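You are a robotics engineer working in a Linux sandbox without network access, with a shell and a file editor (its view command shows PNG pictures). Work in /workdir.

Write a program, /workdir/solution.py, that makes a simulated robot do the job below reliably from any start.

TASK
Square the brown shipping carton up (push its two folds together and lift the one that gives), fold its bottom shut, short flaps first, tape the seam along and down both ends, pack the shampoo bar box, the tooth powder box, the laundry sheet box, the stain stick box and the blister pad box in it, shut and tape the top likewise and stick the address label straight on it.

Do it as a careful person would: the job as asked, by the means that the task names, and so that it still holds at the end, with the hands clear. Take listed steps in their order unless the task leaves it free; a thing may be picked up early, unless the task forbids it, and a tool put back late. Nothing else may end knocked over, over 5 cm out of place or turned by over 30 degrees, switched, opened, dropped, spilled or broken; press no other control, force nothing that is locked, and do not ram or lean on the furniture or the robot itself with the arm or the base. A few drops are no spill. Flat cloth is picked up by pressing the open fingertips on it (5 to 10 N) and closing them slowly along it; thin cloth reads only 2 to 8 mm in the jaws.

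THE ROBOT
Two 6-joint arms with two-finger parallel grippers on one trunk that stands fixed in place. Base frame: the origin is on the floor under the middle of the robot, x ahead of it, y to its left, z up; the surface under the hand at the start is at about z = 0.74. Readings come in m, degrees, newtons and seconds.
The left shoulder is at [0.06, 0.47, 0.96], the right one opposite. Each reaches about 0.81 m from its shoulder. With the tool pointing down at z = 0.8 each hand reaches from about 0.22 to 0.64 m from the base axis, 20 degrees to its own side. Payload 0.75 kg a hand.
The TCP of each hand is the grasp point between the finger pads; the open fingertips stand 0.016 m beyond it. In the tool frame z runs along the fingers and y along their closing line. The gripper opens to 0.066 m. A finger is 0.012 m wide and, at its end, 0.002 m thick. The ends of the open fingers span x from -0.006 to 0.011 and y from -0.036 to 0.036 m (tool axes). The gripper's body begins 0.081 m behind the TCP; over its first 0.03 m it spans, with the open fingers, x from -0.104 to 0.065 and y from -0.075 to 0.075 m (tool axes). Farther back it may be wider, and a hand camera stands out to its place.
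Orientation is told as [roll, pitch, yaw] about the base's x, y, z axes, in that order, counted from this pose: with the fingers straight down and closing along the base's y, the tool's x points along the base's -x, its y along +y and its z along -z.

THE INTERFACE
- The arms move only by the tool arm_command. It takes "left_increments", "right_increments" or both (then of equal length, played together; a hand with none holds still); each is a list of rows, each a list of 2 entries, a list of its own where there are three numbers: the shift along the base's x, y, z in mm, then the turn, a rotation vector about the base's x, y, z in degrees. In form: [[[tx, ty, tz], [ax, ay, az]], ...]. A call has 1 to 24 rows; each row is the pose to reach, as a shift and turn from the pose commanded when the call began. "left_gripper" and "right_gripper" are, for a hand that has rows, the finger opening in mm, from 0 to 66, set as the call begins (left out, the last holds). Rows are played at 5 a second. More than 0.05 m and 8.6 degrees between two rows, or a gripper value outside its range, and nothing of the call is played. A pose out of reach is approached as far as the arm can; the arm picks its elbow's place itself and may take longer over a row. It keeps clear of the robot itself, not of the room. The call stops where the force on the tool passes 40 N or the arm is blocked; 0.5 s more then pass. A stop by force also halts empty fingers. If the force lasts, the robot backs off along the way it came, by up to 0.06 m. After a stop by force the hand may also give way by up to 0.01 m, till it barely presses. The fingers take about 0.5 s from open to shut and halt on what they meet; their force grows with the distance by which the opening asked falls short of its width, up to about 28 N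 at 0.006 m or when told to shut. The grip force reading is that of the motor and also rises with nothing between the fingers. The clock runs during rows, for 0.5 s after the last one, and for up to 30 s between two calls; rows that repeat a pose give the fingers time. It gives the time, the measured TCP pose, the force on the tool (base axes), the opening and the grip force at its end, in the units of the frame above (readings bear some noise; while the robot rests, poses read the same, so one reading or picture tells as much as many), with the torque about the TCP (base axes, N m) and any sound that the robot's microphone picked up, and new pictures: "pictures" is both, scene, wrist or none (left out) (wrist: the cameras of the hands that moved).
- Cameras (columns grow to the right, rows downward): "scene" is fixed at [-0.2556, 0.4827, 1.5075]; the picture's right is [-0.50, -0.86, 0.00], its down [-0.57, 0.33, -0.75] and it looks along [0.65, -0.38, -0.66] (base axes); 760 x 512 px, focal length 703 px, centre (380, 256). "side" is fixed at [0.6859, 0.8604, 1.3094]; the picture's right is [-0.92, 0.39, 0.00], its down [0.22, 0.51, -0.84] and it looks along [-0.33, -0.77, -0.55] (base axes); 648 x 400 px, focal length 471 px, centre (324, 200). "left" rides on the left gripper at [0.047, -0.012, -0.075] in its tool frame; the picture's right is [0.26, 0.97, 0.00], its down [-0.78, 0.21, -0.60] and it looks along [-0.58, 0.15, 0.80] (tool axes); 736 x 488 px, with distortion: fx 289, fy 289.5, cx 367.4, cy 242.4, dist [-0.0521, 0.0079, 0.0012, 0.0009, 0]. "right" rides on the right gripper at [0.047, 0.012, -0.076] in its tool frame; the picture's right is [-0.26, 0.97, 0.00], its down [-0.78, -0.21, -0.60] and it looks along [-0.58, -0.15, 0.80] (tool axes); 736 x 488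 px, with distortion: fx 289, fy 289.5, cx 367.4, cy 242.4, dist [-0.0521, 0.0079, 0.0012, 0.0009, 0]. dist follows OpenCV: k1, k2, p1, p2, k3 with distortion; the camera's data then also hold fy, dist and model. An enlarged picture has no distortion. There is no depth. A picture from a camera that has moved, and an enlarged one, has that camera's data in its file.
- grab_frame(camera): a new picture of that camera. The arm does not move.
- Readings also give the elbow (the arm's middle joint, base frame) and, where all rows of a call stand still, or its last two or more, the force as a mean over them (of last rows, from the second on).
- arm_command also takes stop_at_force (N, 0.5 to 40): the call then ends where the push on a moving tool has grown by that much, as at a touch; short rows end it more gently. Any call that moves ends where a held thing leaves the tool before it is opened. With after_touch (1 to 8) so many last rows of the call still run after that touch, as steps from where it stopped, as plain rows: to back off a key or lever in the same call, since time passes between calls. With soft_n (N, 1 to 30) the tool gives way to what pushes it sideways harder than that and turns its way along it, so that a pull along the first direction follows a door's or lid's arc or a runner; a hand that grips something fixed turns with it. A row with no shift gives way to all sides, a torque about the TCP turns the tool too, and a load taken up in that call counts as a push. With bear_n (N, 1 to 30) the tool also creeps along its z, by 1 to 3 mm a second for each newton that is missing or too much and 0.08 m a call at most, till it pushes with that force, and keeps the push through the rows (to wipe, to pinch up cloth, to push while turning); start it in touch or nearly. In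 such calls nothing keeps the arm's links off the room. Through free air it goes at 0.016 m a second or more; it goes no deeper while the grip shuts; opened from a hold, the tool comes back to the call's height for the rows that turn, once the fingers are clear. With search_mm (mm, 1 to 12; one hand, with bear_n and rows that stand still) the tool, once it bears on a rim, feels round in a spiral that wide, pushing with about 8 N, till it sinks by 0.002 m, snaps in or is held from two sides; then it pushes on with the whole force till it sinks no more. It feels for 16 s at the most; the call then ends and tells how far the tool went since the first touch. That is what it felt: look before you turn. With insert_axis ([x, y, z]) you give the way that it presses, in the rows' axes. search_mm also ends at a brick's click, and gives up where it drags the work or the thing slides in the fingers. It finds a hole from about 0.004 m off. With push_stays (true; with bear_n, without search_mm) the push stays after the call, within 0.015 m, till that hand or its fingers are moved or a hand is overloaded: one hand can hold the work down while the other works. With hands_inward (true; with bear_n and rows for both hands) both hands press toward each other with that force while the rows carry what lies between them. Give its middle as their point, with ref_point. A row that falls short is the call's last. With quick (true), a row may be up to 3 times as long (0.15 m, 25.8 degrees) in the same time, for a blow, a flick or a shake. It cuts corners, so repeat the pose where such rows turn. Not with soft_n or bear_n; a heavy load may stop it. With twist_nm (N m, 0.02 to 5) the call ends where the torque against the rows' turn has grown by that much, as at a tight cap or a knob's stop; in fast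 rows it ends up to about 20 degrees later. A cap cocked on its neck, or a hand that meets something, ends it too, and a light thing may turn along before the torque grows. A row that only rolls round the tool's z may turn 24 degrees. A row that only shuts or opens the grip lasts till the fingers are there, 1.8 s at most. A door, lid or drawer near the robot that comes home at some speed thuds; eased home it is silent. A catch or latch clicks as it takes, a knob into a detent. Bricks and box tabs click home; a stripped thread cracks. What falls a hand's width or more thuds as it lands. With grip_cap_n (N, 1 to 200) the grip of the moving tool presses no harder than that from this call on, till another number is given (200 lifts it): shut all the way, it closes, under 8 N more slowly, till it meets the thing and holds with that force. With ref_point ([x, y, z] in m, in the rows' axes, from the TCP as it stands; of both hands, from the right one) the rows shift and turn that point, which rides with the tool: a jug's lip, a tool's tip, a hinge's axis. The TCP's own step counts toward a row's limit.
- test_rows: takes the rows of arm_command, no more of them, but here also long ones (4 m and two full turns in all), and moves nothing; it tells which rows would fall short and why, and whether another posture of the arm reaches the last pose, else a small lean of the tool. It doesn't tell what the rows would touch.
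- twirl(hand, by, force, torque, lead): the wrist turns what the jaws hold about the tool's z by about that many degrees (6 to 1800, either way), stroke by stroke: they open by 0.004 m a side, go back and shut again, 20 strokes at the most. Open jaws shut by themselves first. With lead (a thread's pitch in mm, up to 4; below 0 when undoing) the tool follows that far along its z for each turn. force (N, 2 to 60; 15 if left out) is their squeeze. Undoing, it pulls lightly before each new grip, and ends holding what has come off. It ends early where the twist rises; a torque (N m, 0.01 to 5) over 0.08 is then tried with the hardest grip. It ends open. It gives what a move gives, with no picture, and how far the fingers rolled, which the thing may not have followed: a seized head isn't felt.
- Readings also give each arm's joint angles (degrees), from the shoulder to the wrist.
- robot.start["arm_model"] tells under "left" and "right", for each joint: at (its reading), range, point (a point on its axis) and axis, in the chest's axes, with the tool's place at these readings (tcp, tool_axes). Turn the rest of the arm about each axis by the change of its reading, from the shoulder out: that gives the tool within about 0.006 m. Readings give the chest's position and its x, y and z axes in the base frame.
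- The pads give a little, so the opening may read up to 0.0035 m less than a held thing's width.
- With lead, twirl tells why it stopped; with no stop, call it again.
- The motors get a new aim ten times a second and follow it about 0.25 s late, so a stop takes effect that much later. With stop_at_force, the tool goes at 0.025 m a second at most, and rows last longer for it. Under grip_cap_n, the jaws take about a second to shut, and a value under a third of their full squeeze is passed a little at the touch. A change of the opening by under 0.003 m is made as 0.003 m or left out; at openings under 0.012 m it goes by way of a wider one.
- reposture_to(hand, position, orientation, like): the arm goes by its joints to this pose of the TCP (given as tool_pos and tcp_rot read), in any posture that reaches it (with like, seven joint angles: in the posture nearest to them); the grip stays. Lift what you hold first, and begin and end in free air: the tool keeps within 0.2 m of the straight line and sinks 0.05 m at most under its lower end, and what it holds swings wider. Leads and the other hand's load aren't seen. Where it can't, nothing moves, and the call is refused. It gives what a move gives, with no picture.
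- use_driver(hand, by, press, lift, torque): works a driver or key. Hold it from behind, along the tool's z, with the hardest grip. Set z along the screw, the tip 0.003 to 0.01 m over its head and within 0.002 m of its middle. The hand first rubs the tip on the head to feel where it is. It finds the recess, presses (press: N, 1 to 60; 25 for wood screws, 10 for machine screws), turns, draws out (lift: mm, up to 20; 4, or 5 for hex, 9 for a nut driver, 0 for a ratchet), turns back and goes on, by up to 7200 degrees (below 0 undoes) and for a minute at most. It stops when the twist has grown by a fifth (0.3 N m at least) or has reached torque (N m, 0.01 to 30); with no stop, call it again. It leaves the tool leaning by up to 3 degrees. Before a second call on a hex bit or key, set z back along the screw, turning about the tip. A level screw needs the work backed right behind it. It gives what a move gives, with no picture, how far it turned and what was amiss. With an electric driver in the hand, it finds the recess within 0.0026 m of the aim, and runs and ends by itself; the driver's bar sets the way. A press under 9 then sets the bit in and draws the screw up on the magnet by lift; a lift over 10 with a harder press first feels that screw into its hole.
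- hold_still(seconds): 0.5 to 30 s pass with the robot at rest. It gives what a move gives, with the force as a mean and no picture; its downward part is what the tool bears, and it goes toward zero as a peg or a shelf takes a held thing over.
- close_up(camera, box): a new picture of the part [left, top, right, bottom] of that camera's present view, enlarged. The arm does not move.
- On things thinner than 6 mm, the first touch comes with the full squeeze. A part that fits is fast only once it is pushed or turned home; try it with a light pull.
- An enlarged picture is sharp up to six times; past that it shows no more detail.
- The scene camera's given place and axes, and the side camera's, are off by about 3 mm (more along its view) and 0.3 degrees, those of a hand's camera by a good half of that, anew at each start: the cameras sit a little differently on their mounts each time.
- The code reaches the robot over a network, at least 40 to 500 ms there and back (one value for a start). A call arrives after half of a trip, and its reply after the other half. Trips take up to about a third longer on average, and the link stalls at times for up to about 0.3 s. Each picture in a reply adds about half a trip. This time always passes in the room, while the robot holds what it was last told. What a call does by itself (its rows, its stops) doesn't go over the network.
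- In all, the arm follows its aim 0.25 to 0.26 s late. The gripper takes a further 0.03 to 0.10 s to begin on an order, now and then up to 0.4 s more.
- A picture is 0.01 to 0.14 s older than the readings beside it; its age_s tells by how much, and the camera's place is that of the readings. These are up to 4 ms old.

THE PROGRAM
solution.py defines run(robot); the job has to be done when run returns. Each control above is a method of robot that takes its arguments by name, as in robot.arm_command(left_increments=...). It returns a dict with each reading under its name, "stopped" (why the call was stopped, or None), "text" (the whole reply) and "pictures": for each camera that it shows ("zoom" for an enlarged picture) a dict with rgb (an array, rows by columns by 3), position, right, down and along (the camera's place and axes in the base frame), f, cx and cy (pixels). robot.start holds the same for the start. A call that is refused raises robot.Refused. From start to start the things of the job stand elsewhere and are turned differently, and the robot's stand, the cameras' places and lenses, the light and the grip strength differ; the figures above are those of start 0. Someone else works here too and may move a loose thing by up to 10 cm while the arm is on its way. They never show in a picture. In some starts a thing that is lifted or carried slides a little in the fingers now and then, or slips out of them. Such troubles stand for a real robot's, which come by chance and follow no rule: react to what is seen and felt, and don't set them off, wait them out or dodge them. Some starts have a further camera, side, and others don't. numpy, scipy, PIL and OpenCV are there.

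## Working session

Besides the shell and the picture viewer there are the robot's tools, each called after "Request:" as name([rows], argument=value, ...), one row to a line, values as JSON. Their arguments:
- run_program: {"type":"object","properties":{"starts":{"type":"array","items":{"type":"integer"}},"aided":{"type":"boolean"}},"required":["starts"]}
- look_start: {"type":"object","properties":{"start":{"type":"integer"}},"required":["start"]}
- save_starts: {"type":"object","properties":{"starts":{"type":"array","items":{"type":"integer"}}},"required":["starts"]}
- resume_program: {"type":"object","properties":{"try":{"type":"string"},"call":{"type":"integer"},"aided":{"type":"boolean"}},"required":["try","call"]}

Start 0 reads:
t: 0.0
left_tool_pos: [0.363, 0.4043, 1.0399]
left_tcp_rot: [0.1, 0.8, -0.1]
left_ft_force: [-0.1, 0.1, 0.2]
left_ft_torque: [0.01, 0.01, 0.01]
left_gripper_width: 0.066
left_grip_force: 0.1
left_joint angles: [12.2, -8.7, 0.0, 103.7, 0.1, 85.8, 12.0]
left_elbow: [0.074, 0.467, 1.2661]
right_tool_pos: [0.3505, -0.0366, 0.9991]
right_tcp_rot: [-0.9, 0.6, 0.2]
right_ft_force: [1.1, 1.2, 1.1]
right_ft_torque: [0.0, 0.05, 0.0]
right_gripper_width: 0.066
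right_grip_force: 0.0
right_joint angles: [56.2, 36.8, 0.0, 46.5, 0.0, 97.7, 55.9]
right_elbow: [0.1871, -0.281, 1.1641]
chest position: [0.0, 0.0001, 0.96]
chest axes: [[1.0, -0.0004, 0.0], [0.0004, 1.0, 0.0], [0.0, 0.0, 1.0]]
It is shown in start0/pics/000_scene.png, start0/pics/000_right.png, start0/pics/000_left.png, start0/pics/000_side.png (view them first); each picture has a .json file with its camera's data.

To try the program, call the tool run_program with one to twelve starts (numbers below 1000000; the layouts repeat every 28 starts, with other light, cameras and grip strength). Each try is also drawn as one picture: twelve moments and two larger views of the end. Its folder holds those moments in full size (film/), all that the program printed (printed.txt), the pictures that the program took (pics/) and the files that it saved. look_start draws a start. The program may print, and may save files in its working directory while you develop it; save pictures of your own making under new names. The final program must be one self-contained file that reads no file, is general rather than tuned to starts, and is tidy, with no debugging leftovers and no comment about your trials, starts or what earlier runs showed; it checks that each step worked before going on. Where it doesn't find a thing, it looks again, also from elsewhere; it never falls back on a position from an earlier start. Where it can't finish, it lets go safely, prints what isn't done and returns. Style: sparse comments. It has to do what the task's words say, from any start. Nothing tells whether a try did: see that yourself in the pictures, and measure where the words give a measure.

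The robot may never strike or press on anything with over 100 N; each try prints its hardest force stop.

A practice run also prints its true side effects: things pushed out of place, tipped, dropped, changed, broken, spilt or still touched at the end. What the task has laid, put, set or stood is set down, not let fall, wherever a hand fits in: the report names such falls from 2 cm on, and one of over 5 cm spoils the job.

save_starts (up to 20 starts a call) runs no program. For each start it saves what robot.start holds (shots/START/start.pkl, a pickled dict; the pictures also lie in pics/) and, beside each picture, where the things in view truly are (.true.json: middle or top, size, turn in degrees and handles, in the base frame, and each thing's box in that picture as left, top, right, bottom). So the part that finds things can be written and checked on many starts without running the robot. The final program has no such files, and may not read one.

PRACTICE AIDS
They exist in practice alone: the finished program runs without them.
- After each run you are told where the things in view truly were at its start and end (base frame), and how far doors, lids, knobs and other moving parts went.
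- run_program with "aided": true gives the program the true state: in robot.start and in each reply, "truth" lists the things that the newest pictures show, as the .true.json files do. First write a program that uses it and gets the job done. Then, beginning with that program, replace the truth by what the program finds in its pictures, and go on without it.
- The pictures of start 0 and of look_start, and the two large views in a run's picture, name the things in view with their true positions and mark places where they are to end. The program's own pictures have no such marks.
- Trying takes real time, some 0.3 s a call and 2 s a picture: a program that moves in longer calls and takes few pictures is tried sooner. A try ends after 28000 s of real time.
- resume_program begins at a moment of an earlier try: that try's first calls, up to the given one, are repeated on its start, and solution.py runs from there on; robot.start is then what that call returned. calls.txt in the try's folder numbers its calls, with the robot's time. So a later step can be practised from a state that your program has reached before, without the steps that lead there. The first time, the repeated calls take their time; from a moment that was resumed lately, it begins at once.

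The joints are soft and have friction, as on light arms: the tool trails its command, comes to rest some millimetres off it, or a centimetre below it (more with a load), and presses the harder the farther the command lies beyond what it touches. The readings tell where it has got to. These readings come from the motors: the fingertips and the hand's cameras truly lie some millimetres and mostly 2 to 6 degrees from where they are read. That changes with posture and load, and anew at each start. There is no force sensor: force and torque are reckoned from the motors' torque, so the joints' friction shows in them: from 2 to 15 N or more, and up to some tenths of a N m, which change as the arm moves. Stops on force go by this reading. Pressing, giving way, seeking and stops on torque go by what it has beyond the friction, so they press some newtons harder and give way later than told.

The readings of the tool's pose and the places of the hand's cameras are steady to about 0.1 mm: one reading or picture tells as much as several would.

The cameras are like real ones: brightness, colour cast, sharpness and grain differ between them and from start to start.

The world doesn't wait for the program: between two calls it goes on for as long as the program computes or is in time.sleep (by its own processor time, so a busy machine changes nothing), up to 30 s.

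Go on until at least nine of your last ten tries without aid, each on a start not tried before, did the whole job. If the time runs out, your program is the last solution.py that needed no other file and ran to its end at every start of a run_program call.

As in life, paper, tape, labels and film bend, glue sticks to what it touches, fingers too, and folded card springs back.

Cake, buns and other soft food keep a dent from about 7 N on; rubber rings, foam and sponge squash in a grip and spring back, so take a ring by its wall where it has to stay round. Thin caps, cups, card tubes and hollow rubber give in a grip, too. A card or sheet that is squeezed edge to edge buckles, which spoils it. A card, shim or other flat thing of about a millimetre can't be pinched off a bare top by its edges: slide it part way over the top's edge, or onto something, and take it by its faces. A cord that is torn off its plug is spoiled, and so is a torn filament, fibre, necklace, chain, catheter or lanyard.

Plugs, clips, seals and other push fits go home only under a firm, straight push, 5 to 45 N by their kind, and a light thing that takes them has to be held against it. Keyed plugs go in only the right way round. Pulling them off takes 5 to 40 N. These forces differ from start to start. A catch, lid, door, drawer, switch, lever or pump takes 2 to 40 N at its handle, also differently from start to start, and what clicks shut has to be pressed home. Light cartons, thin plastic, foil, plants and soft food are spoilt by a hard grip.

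```bash
cd /workdir; ls -laR . | head -50; nproc; free -g; python3 -c "import numpy, scipy, cv2, PIL; print(numpy.__version__, scipy.__version__, cv2.__version__, PIL.__version__)"; for f in start0/pics/*.json; do echo $f; cat $f; echo; done
```

```text
.:
total 16
drwxr-xr-x  4 agent agent 4096 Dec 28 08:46 .
drwxr-xr-x 22 root  root  4096 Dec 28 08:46 ..
drwxr-xr-x  2 agent agent 4096 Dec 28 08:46 pics
drwxr-xr-x  3 agent agent 4096 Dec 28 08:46 start0

./pics:
total 8
drwxr-xr-x 2 agent agent 4096 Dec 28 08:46 .
drwxr-xr-x 4 agent agent 4096 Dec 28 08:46 ..

./start0:
total 12
drwxr-xr-x 3 agent agent 4096 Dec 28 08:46 .
drwxr-xr-x 4 agent agent 4096 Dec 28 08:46 ..
drwxr-xr-x 2 agent agent 4096 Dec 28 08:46 pics

./start0/pics:
total 1932
drwxr-xr-x 2 agent agent   4096 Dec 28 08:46 .
drwxr-xr-x 3 agent agent   4096 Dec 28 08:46 ..
-rw-r--r-- 1 agent agent    276 Jan  1  1970 000_left.json
-rw-r--r-- 1 agent agent 535092 Jan  1  1970 000_left.png
-rw-r--r-- 1 agent agent    277 Jan  1  1970 000_right.json
-rw-r--r-- 1 agent agent 513651 Jan  1  1970 000_right.png
-rw-r--r-- 1 agent agent    198 Jan  1  1970 000_scene.json
-rw-r--r-- 1 agent agent 493654 Jan  1  1970 000_scene.png
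-rw-r--r-- 1 agent agent    198 Jan  1  1970 000_side.json
-rw-r--r-- 1 agent agent 402042 Jan  1  1970 000_side.png
2
               total        used        free      shared  buff/cache   available
Mem:               3           0           3           0           0           3
Swap:              0           0           0
2.3.5 1.16.1 4.12.0 12.3.0
start0/pics/000_left.json
{"position": [0.3164, 0.3922, 1.1163], "right": [-0.2526, 0.9675, 0.0075], "down": [0.7857, 0.2006, 0.5853], "along": [0.5647, 0.1537, -0.8108], "f": 289.0, "cx": 367.4, "cy": 242.4, "fy": 289.5, "dist": [-0.0521, 0.0079, 0.0012, 0.0009, 0], "model": "radial", "age_s": 0.038}
start0/pics/000_right.json
{"position": [0.3039, -0.0237, 1.0746], "right": [0.2529, 0.9673, -0.016], "down": [0.7839, -0.1952, 0.5894], "along": [0.567, -0.1616, -0.8077], "f": 289.0, "cx": 367.4, "cy": 242.4, "fy": 289.5, "dist": [-0.0521, 0.0079, 0.0012, 0.0009, 0], "model": "radial", "age_s": 0.032}
start0/pics/000_scene.json
{"position": [-0.2556, 0.4827, 1.5075], "right": [-0.502, -0.8649, 0.0], "down": [-0.5725, 0.3323, -0.7495], "along": [0.6483, -0.3762, -0.662], "f": 703.4, "cx": 380.0, "cy": 256.0, "age_s": 0.092}
start0/pics/000_side.json
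{"position": [0.6859, 0.8604, 1.3094], "right": [-0.9201, 0.3917, 0.0], "down": [0.2151, 0.5054, -0.8356], "along": [-0.3273, -0.7689, -0.5493], "f": 471.3, "cx": 324.0, "cy": 200.0, "age_s": 0.092}
```

View /workdir/start0/pics/000_scene.png

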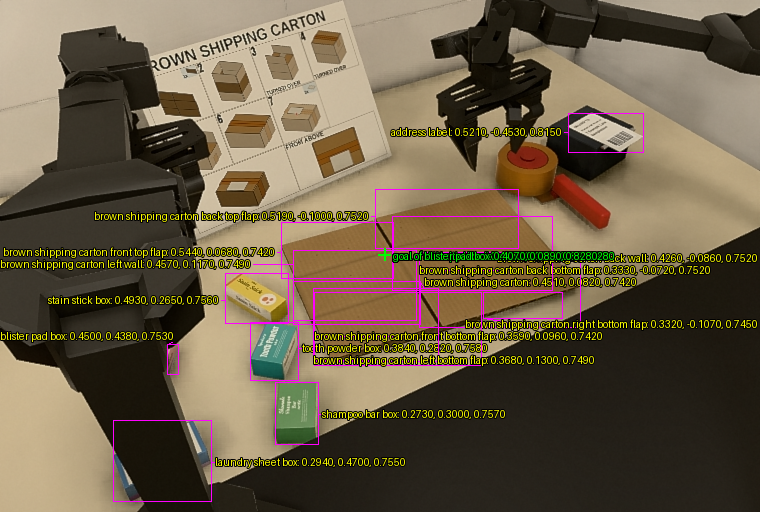

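View /workdir/start0/pics/000_side.png

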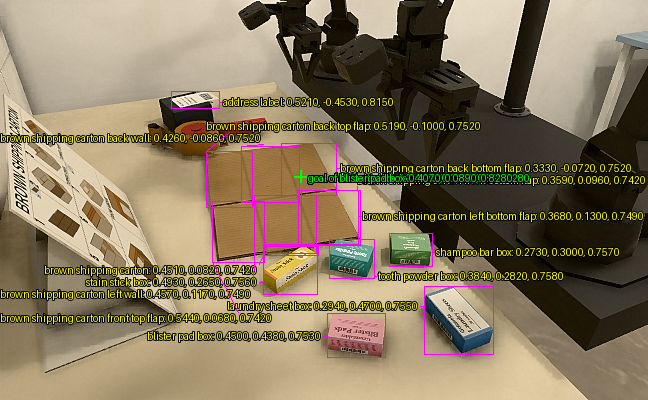

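View /workdir/start0/pics/000_left.png

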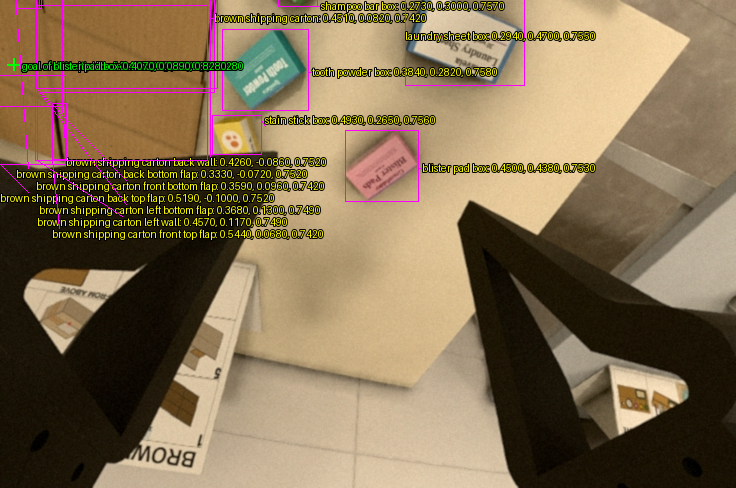

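View /workdir/start0/pics/000_right.png

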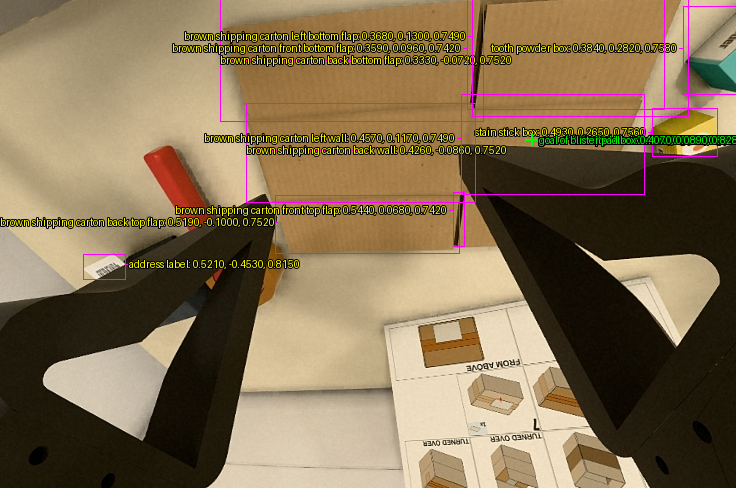

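Request:
save_starts(starts=[0,1,2,3,4,5,6,7,8,9,10,11,12,13])

```text
shots/0: start.pkl, pics/000_scene.true.json, pics/000_right.true.json, pics/000_left.true.json, pics/000_side.true.json
shots/1: start.pkl, pics/000_scene.true.json, pics/000_right.true.json, pics/000_left.true.json, pics/000_side.true.json
shots/2: start.pkl, pics/000_scene.true.json, pics/000_right.true.json, pics/000_left.true.json, pics/000_side.true.json
shots/3: start.pkl, pics/000_scene.true.json, pics/000_right.true.json, pics/000_left.true.json, pics/000_side.true.json
shots/4: start.pkl, pics/000_scene.true.json, pics/000_right.true.json, pics/000_left.true.json, pics/000_side.true.json
shots/5: start.pkl, pics/000_scene.true.json, pics/000_right.true.json, pics/000_left.true.json, pics/000_side.true.json
shots/6: start.pkl, pics/000_scene.true.json, pics/000_right.true.json, pics/000_left.true.json, pics/000_side.true.json
shots/7: start.pkl, pics/000_scene.true.json, pics/000_right.true.json, pics/000_left.true.json, pics/000_side.true.json
shots/8: start.pkl, pics/000_scene.true.json, pics/000_right.true.json, pics/000_left.true.json, pics/000_side.true.json
shots/9: start.pkl, pics/000_scene.true.json, pics/000_right.true.json, pics/000_left.true.json, pics/000_side.true.json
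shots/10: start.pkl, pics/000_scene.true.json, pics/000_right.true.json, pics/000_left.true.json, pics/000_side.true.json
shots/11: start.pkl, pics/000_scene.true.json, pics/000_right.true.json, pics/000_left.true.json, pics/000_side.true.json
shots/12: start.pkl, pics/000_scene.true.json, pics/000_right.true.json, pics/000_left.true.json, pics/000_side.true.json
shots/13: start.pkl, pics/000_scene.true.json, pics/000_right.true.json, pics/000_left.true.json, pics/000_side.true.json
```

Request:
save_starts(starts=[14,15,16,17,18,19,20,21,22,23,24,25,26,27])

```text
shots/14: start.pkl, pics/000_scene.true.json, pics/000_right.true.json, pics/000_left.true.json, pics/000_side.true.json
shots/15: start.pkl, pics/000_scene.true.json, pics/000_right.true.json, pics/000_left.true.json, pics/000_side.true.json
shots/16: start.pkl, pics/000_scene.true.json, pics/000_right.true.json, pics/000_left.true.json, pics/000_side.true.json
shots/17: start.pkl, pics/000_scene.true.json, pics/000_right.true.json, pics/000_left.true.json, pics/000_side.true.json
shots/18: start.pkl, pics/000_scene.true.json, pics/000_right.true.json, pics/000_left.true.json, pics/000_side.true.json
shots/19: start.pkl, pics/000_scene.true.json, pics/000_right.true.json, pics/000_left.true.json, pics/000_side.true.json
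shots/20: start.pkl, pics/000_scene.true.json, pics/000_right.true.json, pics/000_left.true.json, pics/000_side.true.json
shots/21: start.pkl, pics/000_scene.true.json, pics/000_right.true.json, pics/000_left.true.json, pics/000_side.true.json
shots/22: start.pkl, pics/000_scene.true.json, pics/000_right.true.json, pics/000_left.true.json, pics/000_side.true.json
shots/23: start.pkl, pics/000_scene.true.json, pics/000_right.true.json, pics/000_left.true.json, pics/000_side.true.json
shots/24: start.pkl, pics/000_scene.true.json, pics/000_right.true.json, pics/000_left.true.json, pics/000_side.true.json
shots/25: start.pkl, pics/000_scene.true.json, pics/000_right.true.json, pics/000_left.true.json, pics/000_side.true.json
shots/26: start.pkl, pics/000_scene.true.json, pics/000_right.true.json, pics/000_left.true.json, pics/000_side.true.json
shots/27: start.pkl, pics/000_scene.true.json, pics/000_right.true.json, pics/000_left.true.json, pics/000_side.true.json
```

```bash
cd /workdir; ls -la shots/0 shots/0/pics; cat shots/0/pics/000_scene.true.json; python3 -c "
import pickle
s=pickle.load(open('shots/0/start.pkl','rb'))
for k,v in s.items():
    if k=='pictures':
        for c,p in v.items(): print(c,{a:(b if a!='rgb' else b.shape) for a,b in p.items()})
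    else: print(k,':',v)
"
```

```text
shots/0:
total 4024
drwxr-xr-x  3 agent agent    4096 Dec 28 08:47 .
drwxr-xr-x 30 agent agent    4096 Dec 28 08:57 ..
drwxr-xr-x  2 agent agent    4096 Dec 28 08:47 pics
-rw-r--r--  1 agent agent 4105190 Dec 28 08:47 start.pkl

shots/0/pics:
total 1928
drwxr-xr-x 2 agent agent   4096 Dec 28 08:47 .
drwxr-xr-x 3 agent agent   4096 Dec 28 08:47 ..
-rw-r--r-- 1 agent agent    276 Jan  1  1970 000_left.json
-rw-r--r-- 1 agent agent 538592 Jan  1  1970 000_left.png
-rw-r--r-- 1 agent agent   3327 Jan  1  1970 000_left.true.json
-rw-r--r-- 1 agent agent    277 Jan  1  1970 000_right.json
-rw-r--r-- 1 agent agent 520488 Jan  1  1970 000_right.png
-rw-r--r-- 1 agent agent   3260 Jan  1  1970 000_right.true.json
-rw-r--r-- 1 agent agent    198 Jan  1  1970 000_scene.json
-rw-r--r-- 1 agent agent 483021 Jan  1  1970 000_scene.png
-rw-r--r-- 1 agent agent   3411 Jan  1  1970 000_scene.true.json
-rw-r--r-- 1 agent agent    198 Jan  1  1970 000_side.json
-rw-r--r-- 1 agent agent 382877 Jan  1  1970 000_side.png
-rw-r--r-- 1 agent agent   3381 Jan  1  1970 000_side.true.json
{"time_s": 0.0, "things": [{"name": "brown shipping carton", "centre": [0.451, 0.082, 0.742], "size": [0.24, 0.101, 0.004], "yaw": -99.0, "tilt": 0, "foot_top_z": [0.74, 0.743], "box": [293, 281, 420, 324]}, {"name": "shampoo bar box", "centre": [0.273, 0.3, 0.757], "size": [0.07, 0.05, 0.034], "yaw": -28.0, "tilt": 0, "foot_top_z": [0.74, 0.774], "box": [275, 382, 318, 444]}, {"name": "brown shipping carton inside", "top": [0.407, 0.089, 0.828], "size": [0.228, 0.158], "yaw": -99.0}, {"name": "tooth powder box", "centre": [0.384, 0.282, 0.758], "size": [0.07, 0.045, 0.036], "yaw": -41.0, "tilt": 0, "foot_top_z": [0.74, 0.776], "box": [250, 322, 298, 380]}, {"name": "laundry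 sheet box", "centre": [0.294, 0.47, 0.755], "size": [0.1, 0.052, 0.03], "yaw": -89.0, "tilt": 0, "foot_top_z": [0.74, 0.77], "box": [113, 420, 211, 501]}, {"name": "stain stick box", "centre": [0.493, 0.265, 0.756], "size": [0.095, 0.034, 0.032], "yaw": -157.0, "tilt": 0, "foot_top_z": [0.74, 0.772], "box": [225, 273, 288, 323]}, {"name": "blister pad box", "centre": [0.45, 0.438, 0.753], "size": [0.08, 0.048, 0.026], "yaw": -33.0, "tilt": 0, "foot_top_z": [0.74, 0.766], "box": [167, 344, 178, 374]}, {"name": "address label", "centre": [0.521, -0.453, 0.815], "size": [0.076, 0.114, 0.0], "yaw": -78.0, "tilt": 0, "foot_top_z": [0.814, 0.816], "box": [568, 113, 643, 152]}, {"name": "brown shipping carton back bottom flap", "centre": [0.333, -0.072, 0.752], "handles": [[0.293, -0.105, 0.752]], "moves": "turns", "axis": [-0.15, -0.99, 0.0], "pivot": [0.376, -0.078, 0.752], "now": 0.0, "shut_open": [90.0, 0.0], "box": [419, 252, 580, 327]}, {"name": "brown shipping carton back wall", "centre": [0.426, -0.086, 0.752], "moves": "turns", "axis": [-0.99, 0.15, 0.0], "pivot": [0.408, -0.205, 0.75], "now": 178.0, "shut_open": [90.0, 0.0], "box": [392, 216, 552, 290]}, {"name": "brown shipping carton right bottom flap", "centre": [0.332, -0.107, 0.745], "handles": [[0.301, -0.075, 0.744]], "moves": "turns", "axis": [0.15, 0.99, -0.03], "pivot": [0.374, -0.114, 0.745], "now": -0.0, "shut_open": [90.0, 0.0], "box": [483, 292, 562, 318]}, {"name": "brown shipping carton front bottom flap", "centre": [0.359, 0.096, 0.742], "handles": [[0.33, 0.14, 0.742]], "moves": "turns", "axis": [0.15, 0.99, 0.0], "pivot": [0.401, 0.089, 0.742], "now": 0.0, "shut_open": [90.0, 0.0], "box": [314, 292, 481, 365]}, {"name": "brown shipping carton back top flap", "centre": [0.519, -0.1, 0.752], "handles":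 [[0.553, -0.105, 0.752]], "moves": "turns", "axis": [0.15, 0.99, 0.0], "pivot": [0.476, -0.094, 0.752], "now": 0.0, "shut_open": [90.0, 0.0], "box": [375, 189, 518, 248]}, {"name": "brown shipping carton left bottom flap", "centre": [0.368, 0.13, 0.749], "handles": [[0.329, 0.108, 0.75]], "moves": "turns", "axis": [-0.15, -0.99, 0.03], "pivot": [0.41, 0.124, 0.749], "now": 0.0, "shut_open": [90.0, 0.0], "box": [313, 288, 438, 361]}, {"name": "brown shipping carton left wall", "centre": [0.457, 0.117, 0.749], "moves": "turns", "axis": [-0.99, 0.15, 0.0], "pivot": [0.444, 0.033, 0.75], "now": 2.0, "shut_open": [90.0, 0.0], "box": [293, 250, 416, 320]}, {"name": "brown shipping carton front top flap", "centre": [0.544, 0.068, 0.742], "handles": [[0.579, 0.062, 0.742]], "moves": "turns", "axis": [-0.15, -0.99, 0.0], "pivot": [0.501, 0.074, 0.742], "now": 0.0, "shut_open": [90.0, 0.0], "box": [281, 222, 393, 278]}]}stopped : None
text : t: 0.0
left_tool_pos: [0.363, 0.4043, 1.0399]
left_tcp_rot: [0.1, 0.8, -0.1]
left_ft_force: [-0.1, 0.1, 0.2]
left_ft_torque: [0.01, 0.01, 0.01]
left_gripper_width: 0.066
left_grip_force: 0.1
left_joint angles: [12.2, -8.7, 0.0, 103.7, 0.1, 85.8, 12.0]
left_elbow: [0.074, 0.467, 1.2661]
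right_tool_pos: [0.3505, -0.0366, 0.9991]
right_tcp_rot: [-0.9, 0.6, 0.2]
right_ft_force: [1.1, 1.2, 1.1]
right_ft_torque: [0.0, 0.05, 0.0]
right_gripper_width: 0.066
right_grip_force: 0.0
right_joint angles: [56.2, 36.8, 0.0, 46.5, 0.0, 97.7, 55.9]
right_elbow: [0.1871, -0.281, 1.1641]
chest position: [0.0, 0.0001, 0.96]
chest axes: [[1.0, -0.0004, 0.0], [0.0004, 1.0, 0.0], [0.0, 0.0, 1.0]]
t : 0.0
left_tool_pos : [0.363, 0.4043, 1.0399]
left_tcp_rot : [0.1, 0.8, -0.1]
left_ft_force : [-0.1, 0.1, 0.2]
left_ft_torque : [0.01, 0.01, 0.01]
left_gripper_width : 0.066
left_grip_force : 0.1
left_joint angles : [12.2, -8.7, 0.0, 103.7, 0.1, 85.8, 12.0]
left_elbow : [0.074, 0.467, 1.2661]
right_tool_pos : [0.3505, -0.0366, 0.9991]
right_tcp_rot : [-0.9, 0.6, 0.2]
right_ft_force : [1.1, 1.2, 1.1]
right_ft_torque : [0.0, 0.05, 0.0]
right_gripper_width : 0.066
right_grip_force : 0.0
right_joint angles : [56.2, 36.8, 0.0, 46.5, 0.0, 97.7, 55.9]
right_elbow : [0.1871, -0.281, 1.1641]
chest position : [0.0, 0.0001, 0.96]
chest axes : [[1.0, -0.0004, 0.0], [0.0004, 1.0, 0.0], [0.0, 0.0, 1.0]]
scene {'position': array([-0.2556,  0.4827,  1.5075]), 'right': array([-0.502 , -0.8649,  0.    ]), 'down': array([-0.5725,  0.3323, -0.7495]), 'along': array([ 0.6483, -0.3762, -0.662 ]), 'f': 703.4, 'cx': 380.0, 'cy': 256.0, 'age_s': 0.092, 'rgb': (512, 760, 3)}
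right {'position': array([ 0.3039, -0.0237,  1.0746]), 'right': array([ 0.2529,  0.9673, -0.016 ]), 'down': array([ 0.7839, -0.1952,  0.5894]), 'along': array([ 0.567 , -0.1616, -0.8077]), 'f': 289.0, 'cx': 367.4, 'cy': 242.4, 'fy': 289.5, 'dist': array([-0.0521,  0.0079,  0.0012,  0.0009,  0.    ]), 'model': 'radial', 'age_s': 0.032, 'rgb': (488, 736, 3)}
left {'position': array([0.3164, 0.3922, 1.1163]), 'right': array([-0.2526,  0.9675,  0.0075]), 'down': array([0.7857, 0.2006, 0.5853]), 'along': array([ 0.5647,  0.1537, -0.8108]), 'f': 289.0, 'cx': 367.4, 'cy': 242.4, 'fy': 289.5, 'dist': array([-0.0521,  0.0079,  0.0012,  0.0009,  0.    ]), 'model': 'radial', 'age_s': 0.038, 'rgb': (488, 736, 3)}
side {'position': array([0.6859, 0.8604, 1.3094]), 'right': array([-0.9201,  0.3917,  0.    ]), 'down': array([ 0.2151,  0.5054, -0.8356]), 'along': array([-0.3273, -0.7689, -0.5493]), 'f': 471.3, 'cx': 324.0, 'cy': 200.0, 'age_s': 0.092, 'rgb': (400, 648, 3)}
arm_model : {'left': {'at': [12.17, -8.67, 0.0, 103.68, 0.07, 85.8, 12.03], 'range': [[-175.0, 175.0], [-104.0, 70.0], [0.0, 0.0], [2.0, 178.0], [-175.0, 175.0], [-105.0, 126.0], [-175.0, 175.0]], 'point': [[0.06, 0.47, -0.048], [0.06, 0.47, 0.0], [0.06, 0.47, 0.0], [0.0733, 0.4671, 0.3055], [0.2681, 0.4251, 0.2881], [0.3655, 0.4041, 0.2794], [0.364, 0.4043, 0.1747]], 'axis': [[0.0, 0.0, -1.0], [0.2109, 0.9775, 0.0], [0.0, 0.0, 0.0], [0.2109, 0.9775, 0.0], [-0.9738, 0.2101, 0.0872], [0.2108, 0.9775, -0.0012], [0.014, -0.0018, 0.9999]], 'slides': [False, False, False, False, False, False, False], 'tcp': [0.3627, 0.4045, 0.0797], 'tool_axes': [[-0.9999, 0.0017, 0.0132], [0.0017, 1.0, 0.0018], [-0.0132, 0.0018, -0.9999]]}, 'right': {'at': [56.16, 36.85, 0.0, 46.53, 0.05, 97.69, 55.86], 'range': [[-175.0, 175.0], [-104.0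, 70.0], [0.0, 0.0], [2.0, 178.0], [-175.0, 175.0], [-105.0, 126.0], [-175.0, 175.0]], 'point': [[0.06, -0.47, -0.0481], [0.06, -0.47, 0.0], [0.06, -0.47, 0.0], [0.1867, -0.281, 0.2044], [0.2973, -0.116, 0.2274], [0.3526, -0.0335, 0.239], [0.3515, -0.035, 0.1342]], 'axis': [[0.0, 0.0, 1.0], [-0.8306, 0.5568, 0.0], [0.0, 0.0, 0.0], [-0.8306, 0.5568, 0.0], [0.5531, 0.8251, 0.1153], [-0.8307, 0.5567, 0.0008], [-0.011, -0.015, -0.9998]], 'slides': [False, False, False, False, False, False, False], 'tcp': [0.3505, -0.0365, 0.0392], 'tool_axes': [[-0.9999, -0.0045, 0.0103], [-0.0047, 0.9999, -0.015], [-0.0103, -0.015, -0.9998]]}}
```

```bash
cd /workdir; mkdir -p tools view; cat > tools/layouts.py <<'E'
import json,pickle,glob,numpy as np
for s in range(28):
    th={}
    for f in glob.glob(f'shots/{s}/pics/*.true.json'):
        for t in json.load(open(f))['things']: th[t['name']]=t
    st=pickle.load(open(f'shots/{s}/start.pkl','rb'))
    print('==',s,list(st['pictures'].keys()),st['left_tool_pos'],st['right_tool_pos'],st['pictures']['scene']['position'],st['pictures']['scene']['rgb'].shape, st['pictures']['scene']['f'])
    for n,t in th.items():
        if 'flap' in n or 'wall' in n: continue
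        print('   ',n,t.get('centre',t.get('top')),t['size'],t['yaw'])
E
python3 tools/layouts.py | head -150
```

```text
== 0 ['scene', 'right', 'left', 'side'] [0.363, 0.4043, 1.0399] [0.3505, -0.0366, 0.9991] [-0.2556  0.4827  1.5075] (512, 760, 3) 703.4
    brown shipping carton [0.451, 0.082, 0.742] [0.24, 0.101, 0.004] -99.0
    shampoo bar box [0.273, 0.3, 0.757] [0.07, 0.05, 0.034] -28.0
    brown shipping carton inside [0.407, 0.089, 0.828] [0.228, 0.158] -99.0
    tooth powder box [0.384, 0.282, 0.758] [0.07, 0.045, 0.036] -41.0
    laundry sheet box [0.294, 0.47, 0.755] [0.1, 0.052, 0.03] -89.0
    stain stick box [0.493, 0.265, 0.756] [0.095, 0.034, 0.032] -157.0
    blister pad box [0.45, 0.438, 0.753] [0.08, 0.048, 0.026] -33.0
    address label [0.521, -0.453, 0.815] [0.076, 0.114, 0.0] -78.0
== 1 ['scene', 'right', 'left', 'side'] [0.3754, 0.262, 1.0706] [0.3484, -0.0512, 0.9757] [0.1143 1.2738 2.0684] (512, 760, 3) 703.4
    brown shipping carton [0.322, -0.007, 0.742] [0.24, 0.101, 0.004] -84.0
    shampoo bar box [0.305, 0.198, 0.757] [0.07, 0.05, 0.034] 100.0
    brown shipping carton inside [0.278, -0.011, 0.828] [0.228, 0.158] -84.0
    tooth powder box [0.362, 0.366, 0.758] [0.07, 0.045, 0.036] 18.0
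    laundry sheet box [0.509, 0.338, 0.755] [0.1, 0.052, 0.03] 149.0
    stain stick box [0.244, 0.333, 0.756] [0.095, 0.034, 0.032] -129.0
    blister pad box [0.556, 0.142, 0.753] [0.08, 0.048, 0.026] -24.0
    address label [0.599, -0.459, 0.815] [0.076, 0.114, 0.0] -121.0
== 2 ['scene', 'right', 'left', 'side'] [0.3194, 0.3637, 1.0045] [0.2868, 0.016, 0.9482] [-0.0357  0.5773  1.7258] (512, 760, 3) 586.8
    brown shipping carton [0.353, 0.094, 0.742] [0.24, 0.101, 0.004] -91.0
    shampoo bar box [0.271, 0.509, 0.757] [0.07, 0.05, 0.034] 117.0
    brown shipping carton inside [0.308, 0.095, 0.828] [0.228, 0.158] -91.0
    tooth powder box [0.446, 0.499, 0.758] [0.07, 0.045, 0.036] -16.0
    laundry sheet box [0.392, 0.304, 0.755] [0.1, 0.052, 0.03] -120.0
    stain stick box [0.576, 0.132, 0.756] [0.095, 0.034, 0.032] -32.0
    blister pad box [0.544, 0.397, 0.753] [0.08, 0.048, 0.026] -84.0
    address label [0.475, -0.442, 0.815] [0.076, 0.114, 0.0] -114.0
== 3 ['scene', 'right', 'left', 'side'] [0.3819, 0.2872, 1.0251] [0.3501, -0.0406, 1.001] [0.0365 1.0062 1.6509] (512, 760, 3) 703.4
    brown shipping carton [0.453, 0.055, 0.742] [0.24, 0.101, 0.004] -90.0
    shampoo bar box [0.35, 0.233, 0.757] [0.07, 0.05, 0.034] -109.0
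    brown shipping carton inside [0.408, 0.055, 0.828] [0.228, 0.158] -90.0
    tooth powder box [0.528, 0.409, 0.758] [0.07, 0.045, 0.036] -146.0
    laundry sheet box [0.355, 0.424, 0.755] [0.1, 0.052, 0.03] -60.0
    stain stick box [0.682, 0.288, 0.756] [0.095, 0.034, 0.032] -68.0
    blister pad box [0.678, 0.176, 0.753] [0.08, 0.048, 0.026] -123.0
    address label [0.563, -0.48, 0.815] [0.076, 0.114, 0.0] -90.0
== 4 ['scene', 'right', 'left', 'side'] [0.4667, 0.3397, 0.9929] [0.3501, -0.0387, 0.9957] [0.1256 0.4279 1.6558] (512, 760, 3) 575.5
    brown shipping carton [0.453, 0.055, 0.742] [0.24, 0.101, 0.004] -90.0
    shampoo bar box [0.347, 0.211, 0.757] [0.07, 0.05, 0.034] -172.0
    brown shipping carton inside [0.408, 0.055, 0.828] [0.228, 0.158] -90.0
    tooth powder box [0.343, 0.333, 0.758] [0.07, 0.045, 0.036] 2.0
    laundry sheet box [0.433, 0.348, 0.755] [0.1, 0.052, 0.03] -107.0
    stain stick box [0.536, 0.237, 0.756] [0.095, 0.034, 0.032] 175.0
    blister pad box [0.659, 0.205, 0.753] [0.08, 0.048, 0.026] -173.0
    address label [0.563, -0.48, 0.815] [0.076, 0.114, 0.0] -90.0
== 5 ['scene', 'right', 'left', 'side'] [0.3861, 0.2668, 0.997] [0.2814, -0.0629, 1.0781] [0.1245 1.05   1.6962] (512, 760, 3) 703.4
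    brown shipping carton [0.361, 0.037, 0.742] [0.24, 0.101, 0.004] -93.0
    shampoo bar box [0.392, 0.432, 0.757] [0.07, 0.05, 0.034] -22.0
    brown shipping carton inside [0.316, 0.04, 0.828] [0.228, 0.158] -93.0
    tooth powder box [0.272, 0.453, 0.758] [0.07, 0.045, 0.036] 14.0
    laundry sheet box [0.365, 0.311, 0.755] [0.1, 0.052, 0.03] 123.0
    stain stick box [0.636, 0.083, 0.756] [0.095, 0.034, 0.032] 31.0
    blister pad box [0.552, 0.203, 0.753] [0.08, 0.048, 0.026] -8.0
    address label [0.627, -0.489, 0.815] [0.076, 0.114, 0.0] -102.0
== 6 ['scene', 'right', 'left', 'side'] [0.3579, 0.2147, 1.0674] [0.2821, -0.0609, 1.0458] [0.3398 0.7606 1.4924] (512, 760, 3) 582.4
    brown shipping carton [0.492, 0.004, 0.742] [0.24, 0.101, 0.004] -115.0
    shampoo bar box [0.571, 0.206, 0.757] [0.07, 0.05, 0.034] -156.0
    brown shipping carton inside [0.452, 0.023, 0.828] [0.228, 0.158] -115.0
    tooth powder box [0.318, 0.424, 0.758] [0.07, 0.045, 0.036] 122.0
    laundry sheet box [0.285, 0.136, 0.755] [0.1, 0.052, 0.03] 169.0
    stain stick box [0.575, 0.349, 0.756] [0.095, 0.034, 0.032] 71.0
    blister pad box [0.406, 0.304, 0.753] [0.08, 0.048, 0.026] 90.0
    address label [0.466, -0.582, 0.815] [0.076, 0.114, 0.0] -62.0
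== 7 ['scene', 'right', 'left', 'side'] [0.4074, 0.3062, 1.0234] [0.2848, -0.0431, 1.0555] [-0.4396 -0.7093  1.7728] (512, 760, 3) 703.4
    shampoo bar box [0.352, 0.503, 0.757] [0.07, 0.05, 0.034] -129.0
    brown shipping carton inside [0.332, -0.007, 0.828] [0.228, 0.158] 10.0
    tooth powder box [0.27, 0.274, 0.758] [0.07, 0.045, 0.036] 21.0
    laundry sheet box [0.388, 0.355, 0.755] [0.1, 0.052, 0.03] -87.0
    stain stick box [0.465, 0.292, 0.756] [0.095, 0.034, 0.032] -97.0
    blister pad box [0.508, 0.456, 0.753] [0.08, 0.048, 0.026] 89.0
    address label [0.439, -0.463, 0.815] [0.076, 0.114, 0.0] -128.0
== 8 ['scene', 'right', 'left', 'side'] [0.3409, 0.3871, 1.0416] [0.2875, 0.0157, 0.9981] [ 0.3476 -0.5783  1.6685] (512, 760, 3) 450.7
    brown shipping carton [0.444, 0.15, 0.742] [0.24, 0.101, 0.004] -113.0
    shampoo bar box [0.274, 0.347, 0.757] [0.07, 0.05, 0.034] -158.0
    brown shipping carton inside [0.403, 0.167, 0.828] [0.228, 0.158] -113.0
    tooth powder box [0.365, 0.501, 0.758] [0.07, 0.045, 0.036] 77.0
    laundry sheet box [0.465, 0.393, 0.755] [0.1, 0.052, 0.03] -105.0
    stain stick box [0.631, 0.135, 0.756] [0.095, 0.034, 0.032] -147.0
    blister pad box [0.568, 0.437, 0.753] [0.08, 0.048, 0.026] -170.0
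    address label [0.471, -0.408, 0.815] [0.076, 0.114, 0.0] -109.0
== 9 ['scene', 'right', 'left', 'side'] [0.3223, 0.3581, 1.0111] [0.2865, -0.0216, 1.0129] [0.4952 0.8924 1.5366] (512, 760, 3) 530.9
    brown shipping carton [0.447, 0.091, 0.742] [0.24, 0.101, 0.004] -94.0
    shampoo bar box [0.374, 0.376, 0.757] [0.07, 0.05, 0.034] -178.0
    brown shipping carton inside [0.402, 0.095, 0.828] [0.228, 0.158] -94.0
    tooth powder box [0.51, 0.356, 0.758] [0.07, 0.045, 0.036] -23.0
    laundry sheet box [0.598, 0.466, 0.755] [0.1, 0.052, 0.03] 5.0
    stain stick box [0.545, 0.561, 0.756] [0.095, 0.034, 0.032] -170.0
    blister pad box [0.732, 0.308, 0.753] [0.08, 0.048, 0.026] -6.0
    address label [0.538, -0.456, 0.815] [0.076, 0.114, 0.0] -97.0
== 10 ['scene', 'right', 'left', 'side'] [0.3519, 0.3794, 1.0052] [0.2875, 0.0111, 0.9486] [0.8565 1.1553 1.6694] (512, 760, 3) 703.4
    brown shipping carton [0.453, 0.205, 0.742] [0.24, 0.101, 0.004] -91.0
    shampoo bar box [0.412, 0.452, 0.757] [0.07, 0.05, 0.034] 90.0
    brown shipping carton inside [0.409, 0.206, 0.828] [0.228, 0.158] -91.0
    tooth powder box [0.312, 0.414, 0.758] [0.07, 0.045, 0.036] 48.0
    laundry sheet box [0.524, 0.569, 0.755] [0.1, 0.052, 0.03] -46.0
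    stain stick box [0.647, 0.419, 0.756] [0.095, 0.034, 0.032] -125.0
    blister pad box [0.55, 0.436, 0.753] [0.08, 0.048, 0.026] -83.0
    address label [0.5, -0.352, 0.815] [0.076, 0.114, 0.0] -122.0
    red tape gun [0.491, -0.158, 0.769] [0.307, 0.125, 0.058] 17.0
== 11 ['scene', 'right', 'left', 'side'] [0.3431, 0.3649, 0.9735] [0.3507, -0.0311, 1.0091] [0.7543 0.9093 1.8966] (512, 760, 3) 703.4
    brown shipping carton [0.503, 0.155, 0.742] [0.24, 0.101, 0.004] -90.0
    shampoo bar box [0.362, 0.343, 0.757] [0.07, 0.05, 0.034] 88.0
    brown shipping carton inside [0.458, 0.155, 0.828] [0.228, 0.158] -90.0
    tooth powder box [0.376, 0.525, 0.758] [0.07, 0.045, 0.036] -56.0
    laundry sheet box [0.483, 0.38, 0.755] [0.1, 0.052, 0.03] -88.0
    stain stick box [0.604, 0.411, 0.756] [0.095, 0.034, 0.032] 93.0
    blister pad box [0.733, 0.414, 0.753] [0.08, 0.048, 0.026] -45.0
    address label [0.613, -0.38, 0.815] [0.076, 0.114, 0.0] -90.0
    red tape gun [0.517, -0.241, 0.769] [0.307, 0.125, 0.058] 10.0
== 12 ['scene', 'right', 'left', 'side'] [0.3681, 0.3641, 0.9933] [0.35, -0.0373, 0.9748] [0.1638 0.4967 1.7057] (512, 760, 3) 584.2
    brown shipping carton [0.463, 0.098, 0.742] [0.24, 0.101, 0.004] -92.0
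    shampoo bar box [0.571, 0.346, 0.757] [0.07, 0.05, 0.034] -37.0
    brown shipping carton inside [0.418, 0.1, 0.828] [0.228, 0.158] -92.0
    tooth powder box [0.416, 0.4, 0.758] [0.07, 0.045, 0.036] -170.0
    laundry sheet box [0.71, 0.352, 0.755] [0.1, 0.052, 0.03] 110.0
    stain stick box [0.655, 0.18, 0.756] [0.095, 0.034, 0.032] 49.0
    blister pad box [0.606, 0.454, 0.753] [0.08, 0.048, 0.026] -45.0
    address label [0.613, -0.43, 0.815] [0.076, 0.114, 0.0] -90.0
== 13 ['scene', 'right', 'left', 'side'] [0.3457, 0.0671, 1.0368] [0.4676, -0.3008, 0.9762] [0.3214 0.7804 1.4225] (512, 760, 3) 590.0
    brown shipping carton [0.395, -0.134, 0.742] [0.24, 0.101, 0.004] -59.0
    shampoo bar box [0.316, 0.052, 0.757] [0.07, 0.05, 0.034] 86.0
    brown shipping carton inside [0.357, -0.157, 0.828] [0.228, 0.158] -59.0
    tooth powder box [0.428, 0.084, 0.758] [0.07, 0.045, 0.036] 149.0
    laundry sheet box [0.46, 0.381, 0.755] [0.1, 0.052, 0.03] 138.0
    stain stick box [0.525, 0.169, 0.756] [0.095, 0.034, 0.032] -19.0
    blister pad box [0.658, -0.157, 0.753] [0.08, 0.048, 0.026] -106.0
    address label [0.679, -0.551, 0.815] [0.076, 0.114, 0.0] -89.0
    red tape gun [0.46, -0.541, 0.769] [0.307, 0.125, 0.058] 12.0
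== 14 ['scene', 'right', 'left', 'side'] [0.4128, 0.2923, 1.0502] [0.3435, -0.079, 1.0129] [0.2441 0.7618 1.4692] (512, 760, 3) 591.1
    brown shipping carton [0.371, 0.06, 0.742] [0.24, 0.101, 0.004] -94.0
    shampoo bar box [0.429, 0.24, 0.757] [0.07, 0.05, 0.034] 29.0
    brown shipping carton inside [0.326, 0.063, 0.828] [0.228, 0.158] -94.0
    tooth powder box [0.243, 0.386, 0.758] [0.07, 0.045, 0.036] -124.0
    laundry sheet box [0.6, 0.073, 0.755] [0.1, 0.052, 0.03] -116.0
    stain stick box [0.423, 0.42, 0.756] [0.095, 0.034, 0.032] 128.0
    blister pad box [0.577, 0.255, 0.753] [0.08, 0.048, 0.026] 100.0
    address label [0.499, -0.502, 0.815] [0.076, 0.114, 0.0] -112.0
== 15 ['scene', 'right', 'left', 'side'] [0.3998, 0.4242, 0.9773] [0.2845, 0.0477, 0.9488] [0.2134 0.945  1.3828] (512, 760, 3) 626.7
    brown shipping carton [0.436, 0.22, 0.742] [0.24, 0.101, 0.004] -89.0
    shampoo bar box [0.632, 0.487, 0.757] [0.07, 0.05, 0.034] -11.0
    brown shipping carton inside [0.392, 0.219, 0.828] [0.228, 0.158] -89.0
    tooth powder box [0.495, 0.569, 0.758] [0.07, 0.045, 0.036] 104.0
    laundry sheet box [0.376, 0.466, 0.755] [0.1, 0.052, 0.03] 158.0
    stain stick box [0.647, 0.147, 0.756] [0.095, 0.034, 0.032] 90.0
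    blister pad box [0.704, 0.355, 0.753] [0.08, 0.048, 0.026] 129.0
    address label [0.682, -0.309, 0.815] [0.076, 0.114, 0.0] -81.0
== 16 ['scene', 'right', 'left', 'side'] [0.3379, 0.4677, 1.024] [0.2853, 0.0374, 0.9476] [-0.0054  1.513   1.8708] (512, 760, 3) 703.4
    brown shipping carton [0.388, 0.211, 0.742] [0.24, 0.101, 0.004] -78.0
    shampoo bar box [0.255, 0.381, 0.757] [0.07, 0.05, 0.034] -14.0
    brown shipping carton inside [0.344, 0.202, 0.828] [0.228, 0.158] -78.0Exception ignored on flushing sys.stdout:
BrokenPipeError: [Errno 32] Broken pipe
```

```bash
cd /workdir; cat > tools/mont.py <<'E'
import sys,cv2,numpy as np
def mont(files,out,cols=2,scale=1.0,labels=None):
    ims=[cv2.imread(f) if isinstance(f,str) else f for f in files]
    ims=[cv2.resize(i,None,fx=scale,fy=scale,interpolation=cv2.INTER_AREA if scale<1 else cv2.INTER_CUBIC) for i in ims]
    h=max(i.shape[0] for i in ims);w=max(i.shape[1] for i in ims)
    rows=(len(ims)+cols-1)//cols
    M=np.zeros((rows*h,cols*w,3),np.uint8)
    for k,i in enumerate(ims):
        r,c=divmod(k,cols);M[r*h:r*h+i.shape[0],c*w:c*w+i.shape[1]]=i
        lab=labels[k] if labels else (files[k].split('/')[-1] if isinstance(files[k],str) else str(k))
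        cv2.putText(M,lab,(c*w+4,r*h+14),0,0.45,(0,0,255),1)
    cv2.imwrite(out,M)
if __name__=='__main__':
    mont(sys.argv[4:],sys.argv[1],int(sys.argv[2]),float(sys.argv[3]))
E
python3 -c "
import sys; sys.path.insert(0,'tools')
from mont import *
mont([f'shots/{s}/pics/000_scene.png' for s in range(0,12)],'view/m0.png',3,0.8,[str(s) for s in range(12)])
mont([f'shots/{s}/pics/000_scene.png' for s in range(12,28)],'view/m1.png',4,0.6,[str(s) for s in range(12,28)])
"
```

```text
(no output)
```

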